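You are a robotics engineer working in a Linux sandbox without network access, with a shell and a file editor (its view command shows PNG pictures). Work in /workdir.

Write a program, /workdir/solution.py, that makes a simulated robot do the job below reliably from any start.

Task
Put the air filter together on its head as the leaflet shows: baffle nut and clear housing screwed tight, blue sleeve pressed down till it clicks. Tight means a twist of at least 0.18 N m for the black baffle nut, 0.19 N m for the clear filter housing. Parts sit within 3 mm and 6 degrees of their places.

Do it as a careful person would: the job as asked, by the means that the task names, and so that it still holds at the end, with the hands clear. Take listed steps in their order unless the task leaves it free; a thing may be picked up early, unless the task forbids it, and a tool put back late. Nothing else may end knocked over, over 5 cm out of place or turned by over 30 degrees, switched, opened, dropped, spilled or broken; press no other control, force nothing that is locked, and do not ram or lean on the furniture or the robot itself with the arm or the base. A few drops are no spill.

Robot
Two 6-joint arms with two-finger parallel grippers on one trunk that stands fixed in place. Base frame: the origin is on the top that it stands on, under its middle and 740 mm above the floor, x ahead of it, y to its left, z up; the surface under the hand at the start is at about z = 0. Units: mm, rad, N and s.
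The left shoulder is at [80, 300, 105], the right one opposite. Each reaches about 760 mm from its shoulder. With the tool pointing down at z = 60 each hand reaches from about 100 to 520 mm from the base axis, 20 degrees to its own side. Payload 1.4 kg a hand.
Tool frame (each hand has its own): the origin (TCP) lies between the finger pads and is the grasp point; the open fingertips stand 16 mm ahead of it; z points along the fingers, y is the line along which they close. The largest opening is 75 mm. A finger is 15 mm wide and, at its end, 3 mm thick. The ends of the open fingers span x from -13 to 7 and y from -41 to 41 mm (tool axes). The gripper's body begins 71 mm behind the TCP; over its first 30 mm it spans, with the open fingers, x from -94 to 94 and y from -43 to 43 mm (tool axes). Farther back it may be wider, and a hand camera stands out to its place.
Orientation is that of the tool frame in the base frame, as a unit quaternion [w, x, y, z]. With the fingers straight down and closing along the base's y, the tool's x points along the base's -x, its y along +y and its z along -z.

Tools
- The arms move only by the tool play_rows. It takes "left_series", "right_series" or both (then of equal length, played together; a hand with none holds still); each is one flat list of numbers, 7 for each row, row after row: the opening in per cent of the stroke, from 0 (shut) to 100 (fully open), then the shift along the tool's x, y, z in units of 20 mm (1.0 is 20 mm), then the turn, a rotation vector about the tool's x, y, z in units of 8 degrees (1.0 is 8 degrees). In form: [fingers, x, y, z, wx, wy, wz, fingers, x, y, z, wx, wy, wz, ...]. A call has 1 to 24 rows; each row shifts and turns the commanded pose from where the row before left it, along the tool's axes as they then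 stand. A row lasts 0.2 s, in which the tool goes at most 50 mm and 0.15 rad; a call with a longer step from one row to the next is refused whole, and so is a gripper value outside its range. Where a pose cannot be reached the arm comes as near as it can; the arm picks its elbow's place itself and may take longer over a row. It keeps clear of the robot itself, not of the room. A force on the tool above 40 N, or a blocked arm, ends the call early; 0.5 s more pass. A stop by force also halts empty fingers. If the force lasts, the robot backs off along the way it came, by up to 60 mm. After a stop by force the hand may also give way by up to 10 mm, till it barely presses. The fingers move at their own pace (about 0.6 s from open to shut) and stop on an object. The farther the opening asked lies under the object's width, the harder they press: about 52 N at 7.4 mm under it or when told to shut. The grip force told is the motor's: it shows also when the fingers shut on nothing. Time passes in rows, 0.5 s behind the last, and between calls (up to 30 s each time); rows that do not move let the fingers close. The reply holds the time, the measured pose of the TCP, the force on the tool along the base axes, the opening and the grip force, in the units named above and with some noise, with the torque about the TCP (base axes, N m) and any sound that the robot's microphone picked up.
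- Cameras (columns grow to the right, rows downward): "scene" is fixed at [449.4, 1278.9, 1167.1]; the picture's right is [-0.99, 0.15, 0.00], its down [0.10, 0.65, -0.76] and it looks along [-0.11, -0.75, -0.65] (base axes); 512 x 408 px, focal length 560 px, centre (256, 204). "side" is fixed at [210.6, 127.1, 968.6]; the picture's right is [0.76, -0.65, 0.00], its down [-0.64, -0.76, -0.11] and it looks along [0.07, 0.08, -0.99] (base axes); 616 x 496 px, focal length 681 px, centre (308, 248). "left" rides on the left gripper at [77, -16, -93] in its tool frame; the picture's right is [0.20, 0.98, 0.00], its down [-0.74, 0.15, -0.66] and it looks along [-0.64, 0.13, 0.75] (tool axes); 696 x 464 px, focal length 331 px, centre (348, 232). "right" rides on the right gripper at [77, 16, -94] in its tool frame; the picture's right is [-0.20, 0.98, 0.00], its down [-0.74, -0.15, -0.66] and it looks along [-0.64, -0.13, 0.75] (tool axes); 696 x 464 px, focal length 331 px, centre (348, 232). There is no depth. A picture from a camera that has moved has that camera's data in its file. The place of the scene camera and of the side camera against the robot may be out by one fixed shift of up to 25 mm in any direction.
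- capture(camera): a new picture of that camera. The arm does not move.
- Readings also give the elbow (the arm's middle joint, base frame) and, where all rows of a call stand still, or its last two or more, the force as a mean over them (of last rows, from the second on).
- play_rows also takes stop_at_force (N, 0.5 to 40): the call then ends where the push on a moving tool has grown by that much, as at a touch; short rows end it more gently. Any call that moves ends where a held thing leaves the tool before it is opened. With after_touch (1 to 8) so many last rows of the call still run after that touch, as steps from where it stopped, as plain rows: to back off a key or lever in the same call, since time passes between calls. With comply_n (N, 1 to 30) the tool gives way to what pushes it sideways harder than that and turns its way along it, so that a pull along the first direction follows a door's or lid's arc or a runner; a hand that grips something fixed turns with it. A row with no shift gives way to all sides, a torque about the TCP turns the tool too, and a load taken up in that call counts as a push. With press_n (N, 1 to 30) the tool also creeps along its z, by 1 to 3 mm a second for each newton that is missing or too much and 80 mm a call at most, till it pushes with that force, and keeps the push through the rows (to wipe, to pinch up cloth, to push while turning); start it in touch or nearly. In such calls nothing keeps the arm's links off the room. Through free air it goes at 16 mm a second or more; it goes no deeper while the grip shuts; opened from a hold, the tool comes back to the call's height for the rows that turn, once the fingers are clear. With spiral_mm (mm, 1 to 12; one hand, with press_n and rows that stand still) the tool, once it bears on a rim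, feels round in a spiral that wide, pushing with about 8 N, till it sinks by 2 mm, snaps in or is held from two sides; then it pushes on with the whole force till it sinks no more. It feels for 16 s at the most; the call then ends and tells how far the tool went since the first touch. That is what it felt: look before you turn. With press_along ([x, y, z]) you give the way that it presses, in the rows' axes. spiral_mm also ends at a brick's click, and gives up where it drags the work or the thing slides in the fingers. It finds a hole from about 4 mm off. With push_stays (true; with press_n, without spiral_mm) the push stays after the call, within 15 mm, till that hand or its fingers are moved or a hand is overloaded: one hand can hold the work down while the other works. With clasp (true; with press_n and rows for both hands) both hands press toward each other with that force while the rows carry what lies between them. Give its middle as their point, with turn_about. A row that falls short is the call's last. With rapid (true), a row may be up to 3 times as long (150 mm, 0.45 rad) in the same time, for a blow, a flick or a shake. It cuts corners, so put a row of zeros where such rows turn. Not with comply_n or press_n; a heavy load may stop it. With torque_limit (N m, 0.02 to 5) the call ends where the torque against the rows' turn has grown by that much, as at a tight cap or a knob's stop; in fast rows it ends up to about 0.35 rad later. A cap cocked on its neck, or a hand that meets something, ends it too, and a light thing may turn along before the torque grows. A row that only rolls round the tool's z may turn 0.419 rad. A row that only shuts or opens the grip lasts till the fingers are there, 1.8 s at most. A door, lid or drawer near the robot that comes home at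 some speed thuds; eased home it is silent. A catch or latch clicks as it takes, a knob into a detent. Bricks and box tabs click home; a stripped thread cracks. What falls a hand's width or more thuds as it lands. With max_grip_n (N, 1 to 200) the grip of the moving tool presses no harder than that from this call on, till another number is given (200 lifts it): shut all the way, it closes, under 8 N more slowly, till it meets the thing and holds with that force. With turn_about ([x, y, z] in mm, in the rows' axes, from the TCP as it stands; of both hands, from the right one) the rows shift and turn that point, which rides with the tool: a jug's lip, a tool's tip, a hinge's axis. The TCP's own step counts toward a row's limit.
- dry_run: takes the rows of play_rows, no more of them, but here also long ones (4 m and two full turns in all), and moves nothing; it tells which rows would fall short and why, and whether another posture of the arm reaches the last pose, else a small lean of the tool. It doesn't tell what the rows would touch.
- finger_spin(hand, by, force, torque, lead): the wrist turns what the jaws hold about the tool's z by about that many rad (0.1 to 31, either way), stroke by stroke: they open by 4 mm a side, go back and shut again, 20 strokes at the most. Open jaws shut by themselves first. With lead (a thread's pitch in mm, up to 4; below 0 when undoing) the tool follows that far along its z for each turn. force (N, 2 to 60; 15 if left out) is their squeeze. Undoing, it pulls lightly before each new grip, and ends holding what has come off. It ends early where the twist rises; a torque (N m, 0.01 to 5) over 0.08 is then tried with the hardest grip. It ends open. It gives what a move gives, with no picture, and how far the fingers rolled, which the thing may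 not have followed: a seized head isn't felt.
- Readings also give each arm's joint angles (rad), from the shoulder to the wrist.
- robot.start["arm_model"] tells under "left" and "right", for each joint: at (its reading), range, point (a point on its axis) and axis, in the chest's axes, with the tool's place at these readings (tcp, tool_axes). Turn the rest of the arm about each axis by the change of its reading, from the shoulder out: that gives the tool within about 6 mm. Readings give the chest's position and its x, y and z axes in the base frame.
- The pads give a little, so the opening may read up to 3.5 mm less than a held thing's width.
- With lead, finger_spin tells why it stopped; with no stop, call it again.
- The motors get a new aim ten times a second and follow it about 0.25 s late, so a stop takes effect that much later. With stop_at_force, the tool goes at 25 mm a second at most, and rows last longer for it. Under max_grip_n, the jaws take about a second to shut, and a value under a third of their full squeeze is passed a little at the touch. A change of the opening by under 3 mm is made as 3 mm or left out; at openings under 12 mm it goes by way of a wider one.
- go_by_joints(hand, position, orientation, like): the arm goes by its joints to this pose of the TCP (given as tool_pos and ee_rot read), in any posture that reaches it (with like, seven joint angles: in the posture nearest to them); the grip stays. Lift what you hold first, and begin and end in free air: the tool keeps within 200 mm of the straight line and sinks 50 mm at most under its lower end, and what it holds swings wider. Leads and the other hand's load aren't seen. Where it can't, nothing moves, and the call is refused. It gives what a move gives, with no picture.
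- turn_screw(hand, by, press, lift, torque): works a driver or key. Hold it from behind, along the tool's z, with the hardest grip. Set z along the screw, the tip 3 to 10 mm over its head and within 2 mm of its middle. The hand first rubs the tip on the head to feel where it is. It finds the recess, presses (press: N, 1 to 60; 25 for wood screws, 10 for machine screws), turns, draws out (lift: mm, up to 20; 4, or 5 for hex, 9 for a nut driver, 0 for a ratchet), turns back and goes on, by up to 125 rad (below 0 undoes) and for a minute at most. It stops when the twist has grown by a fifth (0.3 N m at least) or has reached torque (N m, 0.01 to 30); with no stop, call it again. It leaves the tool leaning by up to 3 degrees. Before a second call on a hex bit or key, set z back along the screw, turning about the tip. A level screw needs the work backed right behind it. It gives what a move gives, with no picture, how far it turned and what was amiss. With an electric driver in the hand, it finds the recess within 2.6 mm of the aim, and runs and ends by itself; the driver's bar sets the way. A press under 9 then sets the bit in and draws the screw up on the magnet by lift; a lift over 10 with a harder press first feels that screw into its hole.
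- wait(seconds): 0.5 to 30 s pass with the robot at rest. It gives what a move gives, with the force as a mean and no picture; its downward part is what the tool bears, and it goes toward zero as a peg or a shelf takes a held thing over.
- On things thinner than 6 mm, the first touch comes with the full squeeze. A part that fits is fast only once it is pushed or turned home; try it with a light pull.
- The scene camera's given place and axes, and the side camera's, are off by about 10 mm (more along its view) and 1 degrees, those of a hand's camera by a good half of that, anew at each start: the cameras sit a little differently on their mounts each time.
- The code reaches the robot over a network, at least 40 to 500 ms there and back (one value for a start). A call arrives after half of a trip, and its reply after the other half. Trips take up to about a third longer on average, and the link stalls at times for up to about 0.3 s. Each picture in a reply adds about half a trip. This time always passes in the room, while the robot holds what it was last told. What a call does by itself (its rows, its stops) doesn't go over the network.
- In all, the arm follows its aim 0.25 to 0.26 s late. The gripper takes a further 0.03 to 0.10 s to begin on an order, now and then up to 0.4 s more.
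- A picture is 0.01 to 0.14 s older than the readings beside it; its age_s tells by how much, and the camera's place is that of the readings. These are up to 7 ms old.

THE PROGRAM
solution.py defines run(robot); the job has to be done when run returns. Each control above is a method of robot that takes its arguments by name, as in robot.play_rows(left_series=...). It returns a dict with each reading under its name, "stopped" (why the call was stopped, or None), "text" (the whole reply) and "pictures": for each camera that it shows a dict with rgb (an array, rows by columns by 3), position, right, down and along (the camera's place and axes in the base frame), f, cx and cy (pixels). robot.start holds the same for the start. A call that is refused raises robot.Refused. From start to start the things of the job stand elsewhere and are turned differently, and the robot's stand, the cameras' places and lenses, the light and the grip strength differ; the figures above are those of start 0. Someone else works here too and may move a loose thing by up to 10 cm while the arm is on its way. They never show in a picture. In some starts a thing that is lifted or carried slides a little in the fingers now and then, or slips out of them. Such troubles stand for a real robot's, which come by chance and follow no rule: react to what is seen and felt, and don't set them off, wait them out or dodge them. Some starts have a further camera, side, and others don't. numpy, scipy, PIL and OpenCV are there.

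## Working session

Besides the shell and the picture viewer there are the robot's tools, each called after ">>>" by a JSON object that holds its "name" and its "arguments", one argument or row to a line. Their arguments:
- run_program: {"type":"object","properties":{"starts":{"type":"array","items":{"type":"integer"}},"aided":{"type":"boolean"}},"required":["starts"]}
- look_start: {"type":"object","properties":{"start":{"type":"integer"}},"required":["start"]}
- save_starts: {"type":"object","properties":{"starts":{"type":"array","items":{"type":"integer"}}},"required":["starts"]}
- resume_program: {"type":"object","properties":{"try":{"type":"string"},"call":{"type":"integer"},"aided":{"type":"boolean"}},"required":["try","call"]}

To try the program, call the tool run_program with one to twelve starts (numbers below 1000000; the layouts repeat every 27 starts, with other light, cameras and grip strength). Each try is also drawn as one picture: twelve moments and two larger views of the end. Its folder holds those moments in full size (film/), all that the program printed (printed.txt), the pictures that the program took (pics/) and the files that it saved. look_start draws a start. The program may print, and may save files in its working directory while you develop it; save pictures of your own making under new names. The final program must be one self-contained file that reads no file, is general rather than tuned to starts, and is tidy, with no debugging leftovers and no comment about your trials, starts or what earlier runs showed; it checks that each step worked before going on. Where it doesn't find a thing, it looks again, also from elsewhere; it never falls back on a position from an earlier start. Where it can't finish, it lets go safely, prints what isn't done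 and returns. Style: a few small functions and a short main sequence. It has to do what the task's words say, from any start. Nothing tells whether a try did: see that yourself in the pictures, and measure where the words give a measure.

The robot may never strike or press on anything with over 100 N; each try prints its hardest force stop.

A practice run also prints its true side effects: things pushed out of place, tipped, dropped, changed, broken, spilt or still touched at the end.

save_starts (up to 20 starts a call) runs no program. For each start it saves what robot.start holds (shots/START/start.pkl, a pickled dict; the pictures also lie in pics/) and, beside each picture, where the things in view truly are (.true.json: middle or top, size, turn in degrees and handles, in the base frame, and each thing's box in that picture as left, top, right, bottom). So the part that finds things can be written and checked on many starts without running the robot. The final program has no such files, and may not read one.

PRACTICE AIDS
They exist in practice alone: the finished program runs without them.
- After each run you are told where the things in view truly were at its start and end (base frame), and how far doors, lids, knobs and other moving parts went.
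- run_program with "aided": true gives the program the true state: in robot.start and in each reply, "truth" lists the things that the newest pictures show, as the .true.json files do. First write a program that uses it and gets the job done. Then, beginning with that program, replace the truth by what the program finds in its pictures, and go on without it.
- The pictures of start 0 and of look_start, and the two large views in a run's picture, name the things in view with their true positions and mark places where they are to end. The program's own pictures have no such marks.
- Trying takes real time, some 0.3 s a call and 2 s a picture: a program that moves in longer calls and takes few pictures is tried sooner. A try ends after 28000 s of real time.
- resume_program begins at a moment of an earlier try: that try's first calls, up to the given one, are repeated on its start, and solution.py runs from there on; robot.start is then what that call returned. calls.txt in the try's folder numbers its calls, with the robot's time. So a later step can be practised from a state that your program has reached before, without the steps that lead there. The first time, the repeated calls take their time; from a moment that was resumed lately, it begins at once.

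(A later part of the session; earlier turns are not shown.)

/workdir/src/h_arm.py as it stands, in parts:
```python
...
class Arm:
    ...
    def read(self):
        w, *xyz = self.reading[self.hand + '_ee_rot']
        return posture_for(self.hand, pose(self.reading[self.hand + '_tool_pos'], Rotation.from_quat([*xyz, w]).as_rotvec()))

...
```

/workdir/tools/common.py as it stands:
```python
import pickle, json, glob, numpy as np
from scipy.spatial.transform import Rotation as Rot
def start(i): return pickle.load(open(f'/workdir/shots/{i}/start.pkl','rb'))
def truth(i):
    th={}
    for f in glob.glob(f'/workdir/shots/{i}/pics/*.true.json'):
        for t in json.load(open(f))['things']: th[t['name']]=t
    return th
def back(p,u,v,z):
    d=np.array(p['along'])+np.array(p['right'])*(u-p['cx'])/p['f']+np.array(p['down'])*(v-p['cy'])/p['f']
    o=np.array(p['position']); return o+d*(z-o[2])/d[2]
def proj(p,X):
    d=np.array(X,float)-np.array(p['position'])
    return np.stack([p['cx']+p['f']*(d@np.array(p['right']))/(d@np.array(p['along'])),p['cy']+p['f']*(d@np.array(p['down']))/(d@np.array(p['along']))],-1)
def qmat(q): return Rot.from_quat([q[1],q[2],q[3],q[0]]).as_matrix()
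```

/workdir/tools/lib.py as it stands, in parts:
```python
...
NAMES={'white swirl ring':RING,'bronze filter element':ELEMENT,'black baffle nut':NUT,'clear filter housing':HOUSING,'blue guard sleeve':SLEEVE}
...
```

```bash
cd /workdir; cat tools/lib.py tools/sheet.py tools/zoom.py; cat /tmp/main.py; ls runs; ls runs/018*; cat shots/0/pics/000_scene.true.json 2>/dev/null | head -80
```

```text
import glob,sys,pickle,json
sys.path[:0]=['/workdir/tools']
for _f in sorted(glob.glob('/workdir/src/[a-y]_*.py')): exec(compile(open(_f).read(),_f,'exec'))
from common import start, truth
from zoom import zoom
from sheet import sheet
from PIL import Image
np.set_printoptions(precision=2,suppress=True,linewidth=170)
def loadpic(path):
    p=json.load(open(path[:-4]+'.json')); p['rgb']=np.array(Image.open(path).convert('RGB')); return p
def draw(view,items,box=None,k=2,gamma=0.8):
    im=(255*(np.clip(view.rgb,0,255)/255)**gamma).astype(np.uint8); marks=[]
    for it in items:
        T,o=it[:2]; uv=view.project(T,o[:,0] if o.ndim==3 else o); fr=view.sample(view.free,uv)
        marks+=[(u,v,(it[2] if len(it)>2 else 'lime') if f else 'red') for (u,v),f in zip(uv,fr)]
    return zoom(im,box or (0,0,im.shape[1],im.shape[0]),k,marks=marks)
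def toolpose(r,h):
    q=r[h+'_ee_rot']; return pose(r[h+'_tool_pos'],Rotation.from_quat([q[1],q[2],q[3],q[0]]).as_rotvec())
NAMES={'white swirl ring':RING,'bronze filter element':ELEMENT,'black baffle nut':NUT,'clear filter housing':HOUSING,'blue guard sleeve':SLEEVE}
def snaps(d,h='left'): return [pickle.load(open(f,'rb')) for f in sorted(glob.glob(f'{d}/snap_{h}_*.pkl'))]
def survey_views(d):
    S=snaps(d); ms=[fit_mount(s['pic'],s['r']['left_opening'],1) for s in S[:3]]; m=max(ms,key=lambda m:m[1])[0]
    return [hand_view(s['pic'],toolpose(s['r'],'left'),m,s['r']['left_opening'],1) if s['cam']=='left' else View(s['pic']) for s in S[3:]],ms
def true_pose(t):
    p=NAMES[t['name']]
    if t['tilt']<45: return pose(np.array(t['centre'])-p.height/2*Z)
    a=np.array([np.cos(t['yaw']*DEG),np.sin(t['yaw']*DEG),0]); return frame(np.array(t['centre'])-50*a,a,Z)

def true_pose(t):
    p=NAMES[t['name']]
    if t['tilt']<45: return pose(np.array(t['centre'])-p.height/2*Z)
    y=(t['yaw']+SIGN*90)*DEG; a=np.array([np.cos(y),np.sin(y),0]); return frame(np.array(t['centre'])-50*a,a,Z)
SIGN=-1
def note(*a): pass
def trace(*a): pass
def sketch(*a): pass
def checkpoint(*a,**k): pass
_CALLS=[0]
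def loadfit(f):
    d=pickle.load(open(f,"rb")); v=View(dict(rgb=d["rgb"],f=d["f"],cx=348,cy=232),d["camera"]); v.free=np.unpackbits(d["free"])[:464*696].reshape(464,696); return v,d
FIX={0:(262,118,46),1:(286,127,90),2:(325,128,45),3:(359,155,45),4:(362,164,45),5:(262,72,45),6:(362,155,45),7:(350,162,45),8:(297,95,45),9:(345,140,45),10:(335,170,45),11:(362,165,45),12:(360,157,45),13:(297,90,45),14:(322,115,45),15:(345,205,45),16:(360,130,45),17:(330,180,45),18:(345,150,45),19:(363,161,45),20:(365,155,45),21:(250,95,90),22:(292,89,45),23:(350,205,45),24:(378,178,45),25:(369,173,45),26:(400,10,0)}
class FakeRobot:
    def __init__(s,n): s.start=start(n)
def fake(n):
    tr=truth(n); L=tr['filter leaflet']; F=FIXTURE; F.mounted=[]; x,y,a=FIX[n%27]
    places={LEAFLET:on_table([*L['centre'][:2],L['yaw']*DEG])@LEAFLET_FACE,F:on_table([x,y,a*DEG])}
    for k,p in NAMES.items():
        T=true_pose(tr[k]); places[p]=T if p is not HOUSING else on_table([*tr[k]['centre'][:2],(tr[k]['yaw']-90)*DEG])@p.rests[0]
    r=FakeRobot(n); a,b=Arm(r,'left',places),Arm(r,'right',places); a.other,b.other=b,a
    return a,b,F
def teleport(arm,q):
    T=tool_at(arm.hand,np.array(q)); x,y,z,w=Rotation.from_matrix(T[:3,:3]).as_quat()
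    arm.reading=dict(arm.reading); arm.reading[arm.hand+'_tool_pos']=T[:3,3]; arm.reading[arm.hand+'_ee_rot']=[w,x,y,z]
import sys, numpy as np
from PIL import Image, ImageDraw
def sheet(files, out, cols=3, scale=1.0, labels=None):
    ims=[Image.open(f).convert('RGB') if isinstance(f,str) else Image.fromarray(f) for f in files]
    ims=[i.resize((int(i.width*scale),int(i.height*scale)),Image.LANCZOS) for i in ims]
    w=max(i.width for i in ims); h=max(i.height for i in ims)
    rows=(len(ims)+cols-1)//cols
    S=Image.new('RGB',(w*cols,h*rows))
    for k,i in enumerate(ims):
        S.paste(i,((k%cols)*w,(k//cols)*h))
        l=labels[k] if labels else (files[k] if isinstance(files[k],str) else str(k))
        ImageDraw.Draw(S).text(((k%cols)*w+3,(k//cols)*h+3),l[-40:],fill=(255,255,0))
    S.save(out)
if __name__=='__main__':
    sheet(sys.argv[4:],sys.argv[1],int(sys.argv[2]),float(sys.argv[3]))
import sys, numpy as np
from PIL import Image, ImageDraw
def zoom(f,box,k,grid=True,marks=()):
    im=(Image.open(f) if isinstance(f,str) else Image.fromarray(f)).convert('RGB').crop(box); im=im.resize((im.width*k,im.height*k),Image.BICUBIC)
    d=ImageDraw.Draw(im)
    if grid:
        for x in range((box[0]//10+1)*10,box[2],10):
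            X=(x-box[0]+.5)*k; d.line([X,0,X,5],fill='yellow')
            if x%20==0: d.text((X-8,7),str(x),fill='yellow')
        for y in range((box[1]//10+1)*10,box[3],10):
            Y=(y-box[1]+.5)*k; d.line([0,Y,5,Y],fill='yellow')
            if y%20==0: d.text((7,Y-5),str(y),fill='yellow')
    for m in marks:
        X,Y=(m[0]-box[0]+.5)*k,(m[1]-box[1]+.5)*k; d.ellipse([X-1,Y-1,X+1,Y+1],fill=m[2] if len(m)>2 else 'red')
    return np.array(im)

def setup(robot):
    places = {}
    left, right = Arm(robot, 'left', places), Arm(robot, 'right', places)
    left.other, right.other = right, left
    return left, right
def down(arm):
    q = posture_for(arm.hand, raised(arm.tool, -20))
    return unit((inv(tool_at(arm.hand, arm.read)) @ tool_at(arm.hand, q - arm.belief.error(arm.belief.x, q)))[:3, 3]).tolist()
def bring(arm, part, tilts=None):
    plan = transfer(arm, part, arm.places[part], arm.places[HEAD_BODY], head_merits, tilts_for(part) if tilts is None else tilts)
    note('plan', part.name, plan.merit, 'tilt %.0f' % (angle(plan.grasp[:3, 2], -Z) / DEG))
    spin = inv(arm.places[HEAD_BODY]) @ plan.goal
    pick(arm, part, plan)
    arm.travel(posture_for(arm.hand, holding_at(arm, raised(plan.goal, ENTRY[part] + 6))))
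    align(arm, spin, ENTRY[part])
    return spin
def both(arm):
    view = arm.look(); see_load(arm, view); see_head(arm, view)
    rel = inv(arm.where(HEAD)) @ arm.where(HELD)
    note('held at', rel[:3, 3], rel[:2, 2] / DEG)
def leave(arm, part):
    arm.grip(gape(part)); arm.load = None
    HEAD_BODY.mounted.append(part)
    arm.slide(raised(arm.tool, 8))
    q = arm.posture
    arm.follow((q - [0, 0.2, 0, 0, 0, 0])[None], 20)
    see_head(arm, arm.look())
def arc(centre, tool, turn):
    return centre @ pose(turn=np.linspace(0, turn, 21)[1:, None] * Z) @ inv(centre) @ tool
def height_of(arm, part, guess):
    view = arm.look(); see_head(arm, view)
    prior = raised(arm.where(HEAD), guess)
    fit = view.fit(prior, part.outline, prior, spread((0.7, 0.7, 4), 0.5 * DEG))
    sketch(view, part, prior, fit)
    note('  HEIGHT', (inv(arm.where(HEAD)) @ fit.pose)[:3, 3], '%.2f' % fit.share)
def stroke_of(arm, part, height, tilt):
    tools = raised(arm.where(HEAD), height) @ SPINS @ grasp_of(part, tilt)
    ok = merits(arm, part, tools[:, None]) > -np.inf
    runs = [np.argmin(np.roll(ok, -k - 1)[::-1]) for k in range(len(ok))]
    k = int(np.argmax(runs))
    return tools[k], (runs[k] - 2) * 12 * DEG
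def run(robot):
    arm, right = setup(robot)
    spin = restore('/workdir/runs/013_start3/ck_over_nut.pkl', arm)['spin']
    arm.grip(0, 200)
    head = arm.where(HEAD)
    arm.follow(posture_for('left', arc(head, arm.tool, 3.0)))
    spin = pose(turn=3.0 * Z) @ spin
    for off, extra in ((3.0, dict(spiral_mm=4)), (1.5, {}), (0.8, {})):
        note('OFFSET', off)
        align(arm, spin @ pose(off * Y), 118)
        arm.play(np.zeros((6, 6)), press_n=3, press_along=down(arm))
        both(arm)
        if extra:
            arm.play(np.zeros((2, 6)), press_n=5, press_along=down(arm), **extra)
            both(arm)
        arm.follow(posture_for('left', arc(arm.where(HELD), arm.tool, -1.2)), press_n=3, press_along=down(arm))
        arm.slide(raised(arm.tool, 9), 3)
        both(arm)
        if (inv(arm.where(HEAD)) @ arm.where(HELD))[2, 3] < 115.5: break
        arm.follow(posture_for('left', arc(arm.where(HELD), arm.tool, 1.2)))
003_start4
004_start4
005_start4
006_start28
007_start100
007_start101
007_start102
007_start103
007_start104
007_start105
007_start106
007_start107
007_start108
007_start109
007_start110
007_start111
008_start112
008_start113
008_start114
008_start115
008_start116
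008_start117
008_start118
008_start119
008_start120
008_start121
008_start122
008_start123
009_start19
009_start30
009_start34
009_start4
010_start19
010_start30
010_start34
010_start4
011_start9
012_start3
013_start3
014_start3
015_start3
016_start3
017_start3
018_start3
calls.txt
film
film.png
fits
log.txt
pics
printed.txt
solution.py
{"time_s": 0.0, "things": [{"name": "white swirl ring", "centre": [380.0, 115.0, 5.0], "size": [34.0, 32.0, 10.0], "yaw": 38.0, "tilt": 0, "foot_top_z": [0.0, 10.0], "box": [215, 225, 222, 235]}, {"name": "bronze filter element", "centre": [316.0, 58.0, 16.0], "size": [26.0, 25.0, 32.0], "yaw": -77.0, "tilt": 0, "foot_top_z": [0.0, 32.0], "box": [231, 211, 240, 219]}, {"name": "black baffle nut", "centre": [367.0, 257.0, 6.0], "size": [32.0, 30.0, 12.0], "yaw": -124.0, "tilt": 0, "foot_top_z": [0.0, 12.0], "box": [220, 260, 232, 271]}, {"name": "clear filter housing", "centre": [206.0, -4.0, 23.0], "size": [47.0, 46.0, 100.0], "yaw": 88.0, "tilt": 90, "foot_top_z": [0.0, 46.0], "box": [251, 185, 285, 202]}, {"name": "blue guard sleeve", "centre": [154.0, 212.0, 31.0], "size": [55.0, 54.0, 62.0], "yaw": 130.0, "tilt": 0, "foot_top_z": [0.0, 62.0], "box": [289, 224, 310, 254]}, {"name": "filter leaflet", "centre": [473.0, -25.0, 133.0], "size": [420.0, 193.0, 265.0], "yaw": -140.0, "tilt": 0, "foot_top_z": [0.0, 265.0], "box": [100, 97, 249, 255]}, {"name": "green pane", "centre": [666.0, 571.0, 21.0], "size": [54.0, 135.0, 5.0], "yaw": -135.0, "tilt": 0, "foot_top_z": [18.0, 23.0], "box": [82, 355, 141, 405]}]}
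```

View /workdir/start0/pics/000_side.png

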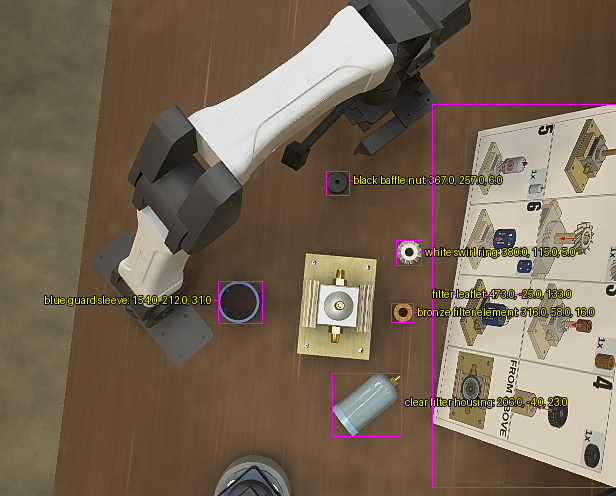

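```bash
cd /workdir; cat tools/common.py; python3 - <<'E'
exec(open('/workdir/tools/lib.py').read())
for n in range(27):
    tr=truth(n)
    print(n,[(k,[int(v) for v in t['centre']],[int(v) for v in t['size']]) for k,t in tr.items() if k not in NAMES and 'leaflet' not in k])
E
```

```text
import pickle, json, glob, numpy as np
from scipy.spatial.transform import Rotation as Rot
def start(i): return pickle.load(open(f'/workdir/shots/{i}/start.pkl','rb'))
def truth(i):
    th={}
    for f in glob.glob(f'/workdir/shots/{i}/pics/*.true.json'):
        for t in json.load(open(f))['things']: th[t['name']]=t
    return th
def back(p,u,v,z):
    d=np.array(p['along'])+np.array(p['right'])*(u-p['cx'])/p['f']+np.array(p['down'])*(v-p['cy'])/p['f']
    o=np.array(p['position']); return o+d*(z-o[2])/d[2]
def proj(p,X):
    d=np.array(X,float)-np.array(p['position'])
    return np.stack([p['cx']+p['f']*(d@np.array(p['right']))/(d@np.array(p['along'])),p['cy']+p['f']*(d@np.array(p['down']))/(d@np.array(p['along']))],-1)
def qmat(q): return Rot.from_quat([q[1],q[2],q[3],q[0]]).as_matrix()
0 [('green pane', [666, 571, 21], [54, 135, 5])]
1 []
2 []
3 []
4 []
5 [('green pane', [666, 501, 21], [54, 135, 5]), ('white pane', [725, 560, 21], [54, 135, 5])]
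6 []
7 []
8 [('green pane', [701, 536, 21], [54, 135, 5])]
9 []
10 [('green pane', [701, 607, 21], [54, 135, 5])]
11 []
12 []
13 [('green pane', [701, 536, 21], [54, 135, 5])]
14 []
15 []
16 []
17 [('green pane', [701, 536, 21], [54, 135, 5])]
18 []
19 []
20 []
21 [('green pane', [217, 675, 21], [54, 135, 5])]
22 [('green pane', [701, 536, 21], [54, 135, 5])]
23 []
24 []
25 []
26 []
```

```bash
cd /workdir; W=230 tools/lg runs/016_start3 . | grep -v " m " | tail -42; W=230 tools/lg runs/017_start3 . | grep -v " m " | tail -22
```

```text
#188 t=394 l p3 [360.8 154.6 124.] F -3.4 3.9 0.3 M -0.17 -0.18 0.12 op 29.6 54.1 
#189 t=395 l p3 [360.9 154.6 124.] F -4.1 2.1 1.2 M -0.06 -0.31 0.1 op 29.6 55.3 
J6 -0.208 
#190 t=397 l p3 [360.6 154.8 124.1] F -3.0 0.7 0.4 M 0.26 -0.13 0.26 op 29.6 54.8 
#191 t=398 l p3 [360.8 154.8 124.2] F -0.6 0.1 0.9 M 0.09 -0.24 0.13 op 29.6 54.2 
J6 -0.260 
#192 t=400 l p3 [360.7 154.7 124.2] F 3.3 -2.4 2.0 M 0.15 -0.35 0.27 op 29.6 54.2 
#193 t=402 l p3 [360.7 154.7 124.2] F 2.1 -3.2 2.2 M 0.16 -0.36 0.24 op 29.6 54.8 
J6 -0.300 
#194 t=403 l p3 [360.7 154.6 124.1] F -4.2 3.3 0.0 M -0.05 -0.36 0.26 op 29.6 54.4 
#195 t=405 l p3 [360.7 154.6 124.1] F -2.8 1.9 -0.8 M -0.01 0.21 0.35 op 29.6 54.2 
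J6 -0.359 
#196 t=406 l p3 [360.7 154.5 124.2] F -2.9 1.7 -0.6 M -0.02 -0.4 0.34 op 29.6 54.4 
#197 t=408 l p3 [360.8 154.4 124.2] F 1.3 2.5 -0.3 M -0.21 0.11 0.35 op 29.6 53.8 
J6 -0.407 
#198 t=409 l p3 [360.7 154.4 124.3] F 5.4 -3.5 4.1 M 0.01 0.48 0.41 op 29.6 53.9 
#199 t=411 l p3 [360.6 154.5 124.2] F 4.9 -2.0 3.8 M -0.08 0.18 0.31 op 29.6 54.3 
J6 -0.462 
#200 t=412 l p3 [360.6 154.4 124.2] F 5.8 -2.3 4.5 M -0.2 0.59 0.54 op 29.6 54.3 
#201 t=414 l p3 [360.6 154.5 124.2] F 6.0 -0.9 3.7 M -0.13 0.07 0.42 op 29.6 54.0 
J6 -0.511 
#202 t=416 l p3 [360.4 154.4 124.] F 1.3 -0.2 3.0 M -0.21 -0.28 0.54 op 29.6 54.9 
#203 t=417 l p3 [360.4 154.4 124.] F 1.7 -1.0 2.7 M -0.12 -0.12 0.38 op 29.6 54.1 
J6 -0.555 
#204 t=419 l p3 [360.3 154.4 124.4] F 7.4 -2.6 5.4 M -0.05 0.58 0.59 op 29.6 54.4 
#205 t=420 l p3 [360.3 154.4 124.3] F 4.3 -1.8 3.4 M -0.08 0.04 0.52 op 29.6 54.2 
J6 -0.611 
#206 t=422 l p3 [360.1 154.4 124.2] F 1.9 -0.4 1.3 M -0.14 -0.34 0.68 op 29.6 54.6 
#207 t=424 l p3 [360.1 154.4 124.2] F 1.5 -0.5 0.4 M -0.04 -0.07 0.65 op 29.6 54.3 
J6 -0.649 
#208 t=425 l p3 [360.1 154.2 124.2] F -3.9 3.5 0.4 M -0.12 -0.52 0.64 op 29.6 54.5 
#209 t=427 l p3 [360.2 154.2 124.2] F -1.8 2.2 -0.2 M -0.22 -0.36 0.6 op 29.6 54.2 
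J6 -0.703 
#210 t=428 l p3 [360.1 154.3 124.4] F 8.1 -2.0 5.6 M -0.07 0.84 0.87 op 29.6 55.2 
#211 t=430 l p3 [359.9 154.3 124.3] F 5.8 -1.1 4.9 M -0.17 0.63 0.76 op 29.6 54.5 
J6 -0.752 
#212 t=431 l p3 [359.9 154.4 124.3] F 4.2 -2.8 3.5 M -0.23 -0.31 0.84 op 29.6 55.0 
#213 t=433 l p3 [359.8 154.4 124.5] F 3.7 -0.8 -0.1 M -0.15 -0.29 0.78 op 29.6 55.1 
J6 -0.800 
#214 t=434 l p3 [359.9 154.3 124.3] F 6.5 -2.2 4.2 M -0.03 0.63 0.92 op 29.6 55.1 
#215 t=436 l p3 [359.9 154.3 124.3] F 6.7 -1.5 3.5 M 0.03 0.48 0.81 op 29.6 55.2 
J6 -0.858 
#121 t=187 l p1 [360.3 158.6 137.6] rel [-0.1 2.2 118.1] F -2.0 -0.2 -0.8 M 0.07 -0.02 0.0 op 30.2 54.9 
align miss [-0.16 -1.19 0.31 -0.07 0.03 0.14]
#123 t=189 l p1 [359.6 158.9 136.8] rel [-0.3 2.9 117.4] F 4.9 -2.6 1.8 M 0.0 0.02 0.06 op 30.2 55.4 
#124 t=190 l p1 [360. 160.3 137.] rel [1. 3.6 117.6] F -1.5 0.1 -2.1 M 0.02 -0.02 0.04 op 30.2 55.1 
#125 t=191 l p1 [360. 160.2 137.] rel [0.9 3.5 117.6] F -1.6 -0.8 -1.1 M 0.0 0.04 0.01 op 30.2 55.5 
#126 t=193 l p6 press_n=3 [359.2 159.4 133.] rel [-0.3 3.5 113.6] F 4.2 -1.5 6.6 M 0.04 -0.02 0.06 op 30.2 55.5 
held at [-0.42 3.84 113.81] [0.03 -0.17]
#128 t=197 l p11 press_n=3 [359.1 158.1 132.2] rel [0.2 4.4 112.8] F 0.5 0.1 6.5 M 0.0 -0.06 0.09 op 30.2 54.8 
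#129 t=199 l p3 [361.2 157.3 135.7] rel [1.2 2.3 116.3] F -4.0 1.8 -2.5 M -0.03 -0.06 0.01 op 30.2 55.2 
held at [1.75 2.2 116.65] [-0.36 0.33]
#131 t=203 l p11 [359.5 159.6 134.5] rel [-0.1 3.5 115.1] F 6.7 -2.1 2.1 M 0.0 0.04 -0.07 op 30.2 55.5 
OFFSET 2.4
align miss [-0.57 1.39 -2.76 0.27 0.26 -0.71]
#133 t=205 l p1 [360.9 159.9 136.6] rel [1.2 2.5 117.2] F -2.2 0.7 -2.4 M 0.01 -0.03 -0.04 op 30.2 55.1 
#134 t=206 l p1 [361.4 158.6 138.4] rel [0.6 1.2 119.] F -4.6 3.3 -1.8 M -0.04 -0.05 -0.01 op 30.2 55.4 
#135 t=207 l p1 [359.9 158.8 137.3] rel [-0.3 2.5 117.9] F -1.5 0.8 -1.4 M -0.01 -0.03 0.02 op 30.2 55.0 
align miss [-0.19 0.01 0.4 0.15 -0.23 0.14]
#137 t=210 l p6 press_n=3 [358.9 159.1 132.9] rel [-0.7 3.5 113.6] F 5.6 -0.7 4.8 M 0.05 0.01 0.01 op 30.2 55.0 
held at [-0.46 3.66 113.9] [-0.18 -0.37]
#139 t=214 l p11 press_n=3 [358.5 157.5 132.] rel [-0.5 4.4 112.8] F -1.7 2.4 5.8 M -0.07 -0.07 0.05 op 30.2 55.3 
#140 t=216 l p3 [360.3 157.3 134.4] rel [0.6 2.9 115.1] F -4.9 2.4 -2.6 M -0.01 0.0 0.03 op 30.2 55.0 
held at [1.08 2.63 115.19] [-0.64 0.07]
```

```bash
cd /workdir; python3 tools/sheet.py view/s.png 2 1 shots/21/pics/000_scene.png shots/5/pics/000_scene.png; W=230 tools/lg runs/018_start3 . | grep -v " m " | tail -22;  W=200 tools/lg runs/014_start3 . | grep -v " m " | tail -40
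```

```text
runs/018_start3
#111 t=171 l p1 max_grip_n=200 [359.3 153.4 140.] rel [-0.5 -0.6 120.4] F 2.4 -1.1 1.2 M -0.01 0.01 -0.01 op 30.2 55.2 
#112 t=176 l p24 [363.1 156. 138.3] rel [0.5 -1. 118.8] F 3.6 -1.3 1.7 M -0.01 0.0 -0.07 op 30.2 55.5 
#113 t=178 l p2 [363.2 157.4 138.8] rel [1.4 -0.5 119.2] F 5.7 -2.6 1.5 M -0.02 0.01 -0.05 op 30.2 55.3 
OFFSET 3.0
align miss [0.85 -3.1 1.53 -0.14 -0.49 -0.99]
#115 t=180 l p1 [359.3 159.5 137.] rel [-0.1 3.7 117.5] F 4.2 -2.0 0.9 M 0.02 -0.01 -0.03 op 30.2 54.9 
#116 t=181 l p1 [360.9 159.8 138.1] rel [1.3 2.8 118.6] F -3.5 0.3 -0.8 M 0.03 0.01 -0.03 op 30.2 55.4 
#117 t=182 l p1 [359.7 159.1 137.2] rel [-0. 3.2 117.7] F 2.8 -0.3 0.7 M 0.0 0.0 -0.01 op 30.2 55.2 
align miss [0.32 0.3 -0.09 0.18 -0.43 0.09]
#119 t=185 l p6 press_n=3 [359.5 159.7 132.9] rel [0.4 3.6 113.4] F 4.6 -2.0 5.4 M 0.09 0.02 -0.01 op 30.2 55.0 
held at [0.55 3.74 113.75] [-0.65 0.01]
#121 t=204 l p2 press_n=5 spiral_mm=4 [361.3 156.6 130.5] rel [-0.6 -0. 111.] F 6.9 -2.3 13.6 M 0.54 0.68 -0.25 op 29.9 53.0 {'the left tool went since the first touch': [2.0, -2.7, -1.9]}
held at [-0.27 -0.01 111.83] [-0.29 0.82]
#123 t=208 l p11 press_n=3 [361.3 154.4 130.1] rel [-0.7 0. 110.8] F -3.0 3.6 2.9 M -0.51 -0.03 0.06 op 29.6 51.8 
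#124 t=210 l p4 [361.4 154.2 131.5] rel [-0.8 -0. 112.2] F -7.6 5.5 -14.4 M -0.25 -0.09 0.01 op 29.6 52.1 
held at [-0.4 0.06 111.6] [0.12 -0.19]
runs/014_start3
held at [0.34 -0.97 121.21] [0.22 0.29]
#112 t=173 l p10 press_n=3 [359. 154.7 132.3] rel [0.3 0.3 112.8] F 2.2 -1.6 7.4 M -0.03 0.06 0.05 op 30.4 37.3 
held at [0.51 0.53 113.31] [0.18 -0.05]
#114 t=177 l p10 press_n=5 [358.9 155. 132.6] rel [0.6 0.5 113.2] F 0.5 -0.1 6.0 M -0.02 0.18 0.05 op 30.4 37.1 
held at [0.63 0.57 113.37] [0.13 0.1]
CHECKPOINT on_nut call 115
#116 t=203 l finger0 by=12 lead=1.0 torque=0.25 [354. 151.2 131.5] rel [-5.4 0.9 112.1] F 0.5 2.8 0.2 M -0.21 -0.02 -0.04 op 30.2 14.1 the arm has no room for the strokes {'fingers rolled': 0.052, 'st
 TEXT fingers rolled: 0.052 | strokes: 3 | stopped: the arm has no room for the strokes
#118 t=229 l finger0 by=12 lead=1.0 torque=0.25 [350.3 149.5 130.5] rel [-9. 2.4 111.1] F -1.3 3.9 -0.2 M -0.16 -0.06 0.0 op 28.6 13.0 the arm has no room for the strokes {'fingers rolled': 0.052, 'st
 TEXT fingers rolled: 0.052 | strokes: 3 | stopped: the arm has no room for the strokes
#120 t=260 l finger0 by=12 lead=1.0 torque=0.25 [340.4 145.8 125.5] rel [-18.9 6.9 106.1] F 1.3 -0.9 1.4 M 0.0 0.02 -0.01 op 0.0 27.3 the grip shut on nothing {'fingers rolled': 0.035, 'strokes': 2}
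 TEXT fingers rolled: 0.035 | strokes: 2 | stopped: the grip shut on nothing
```

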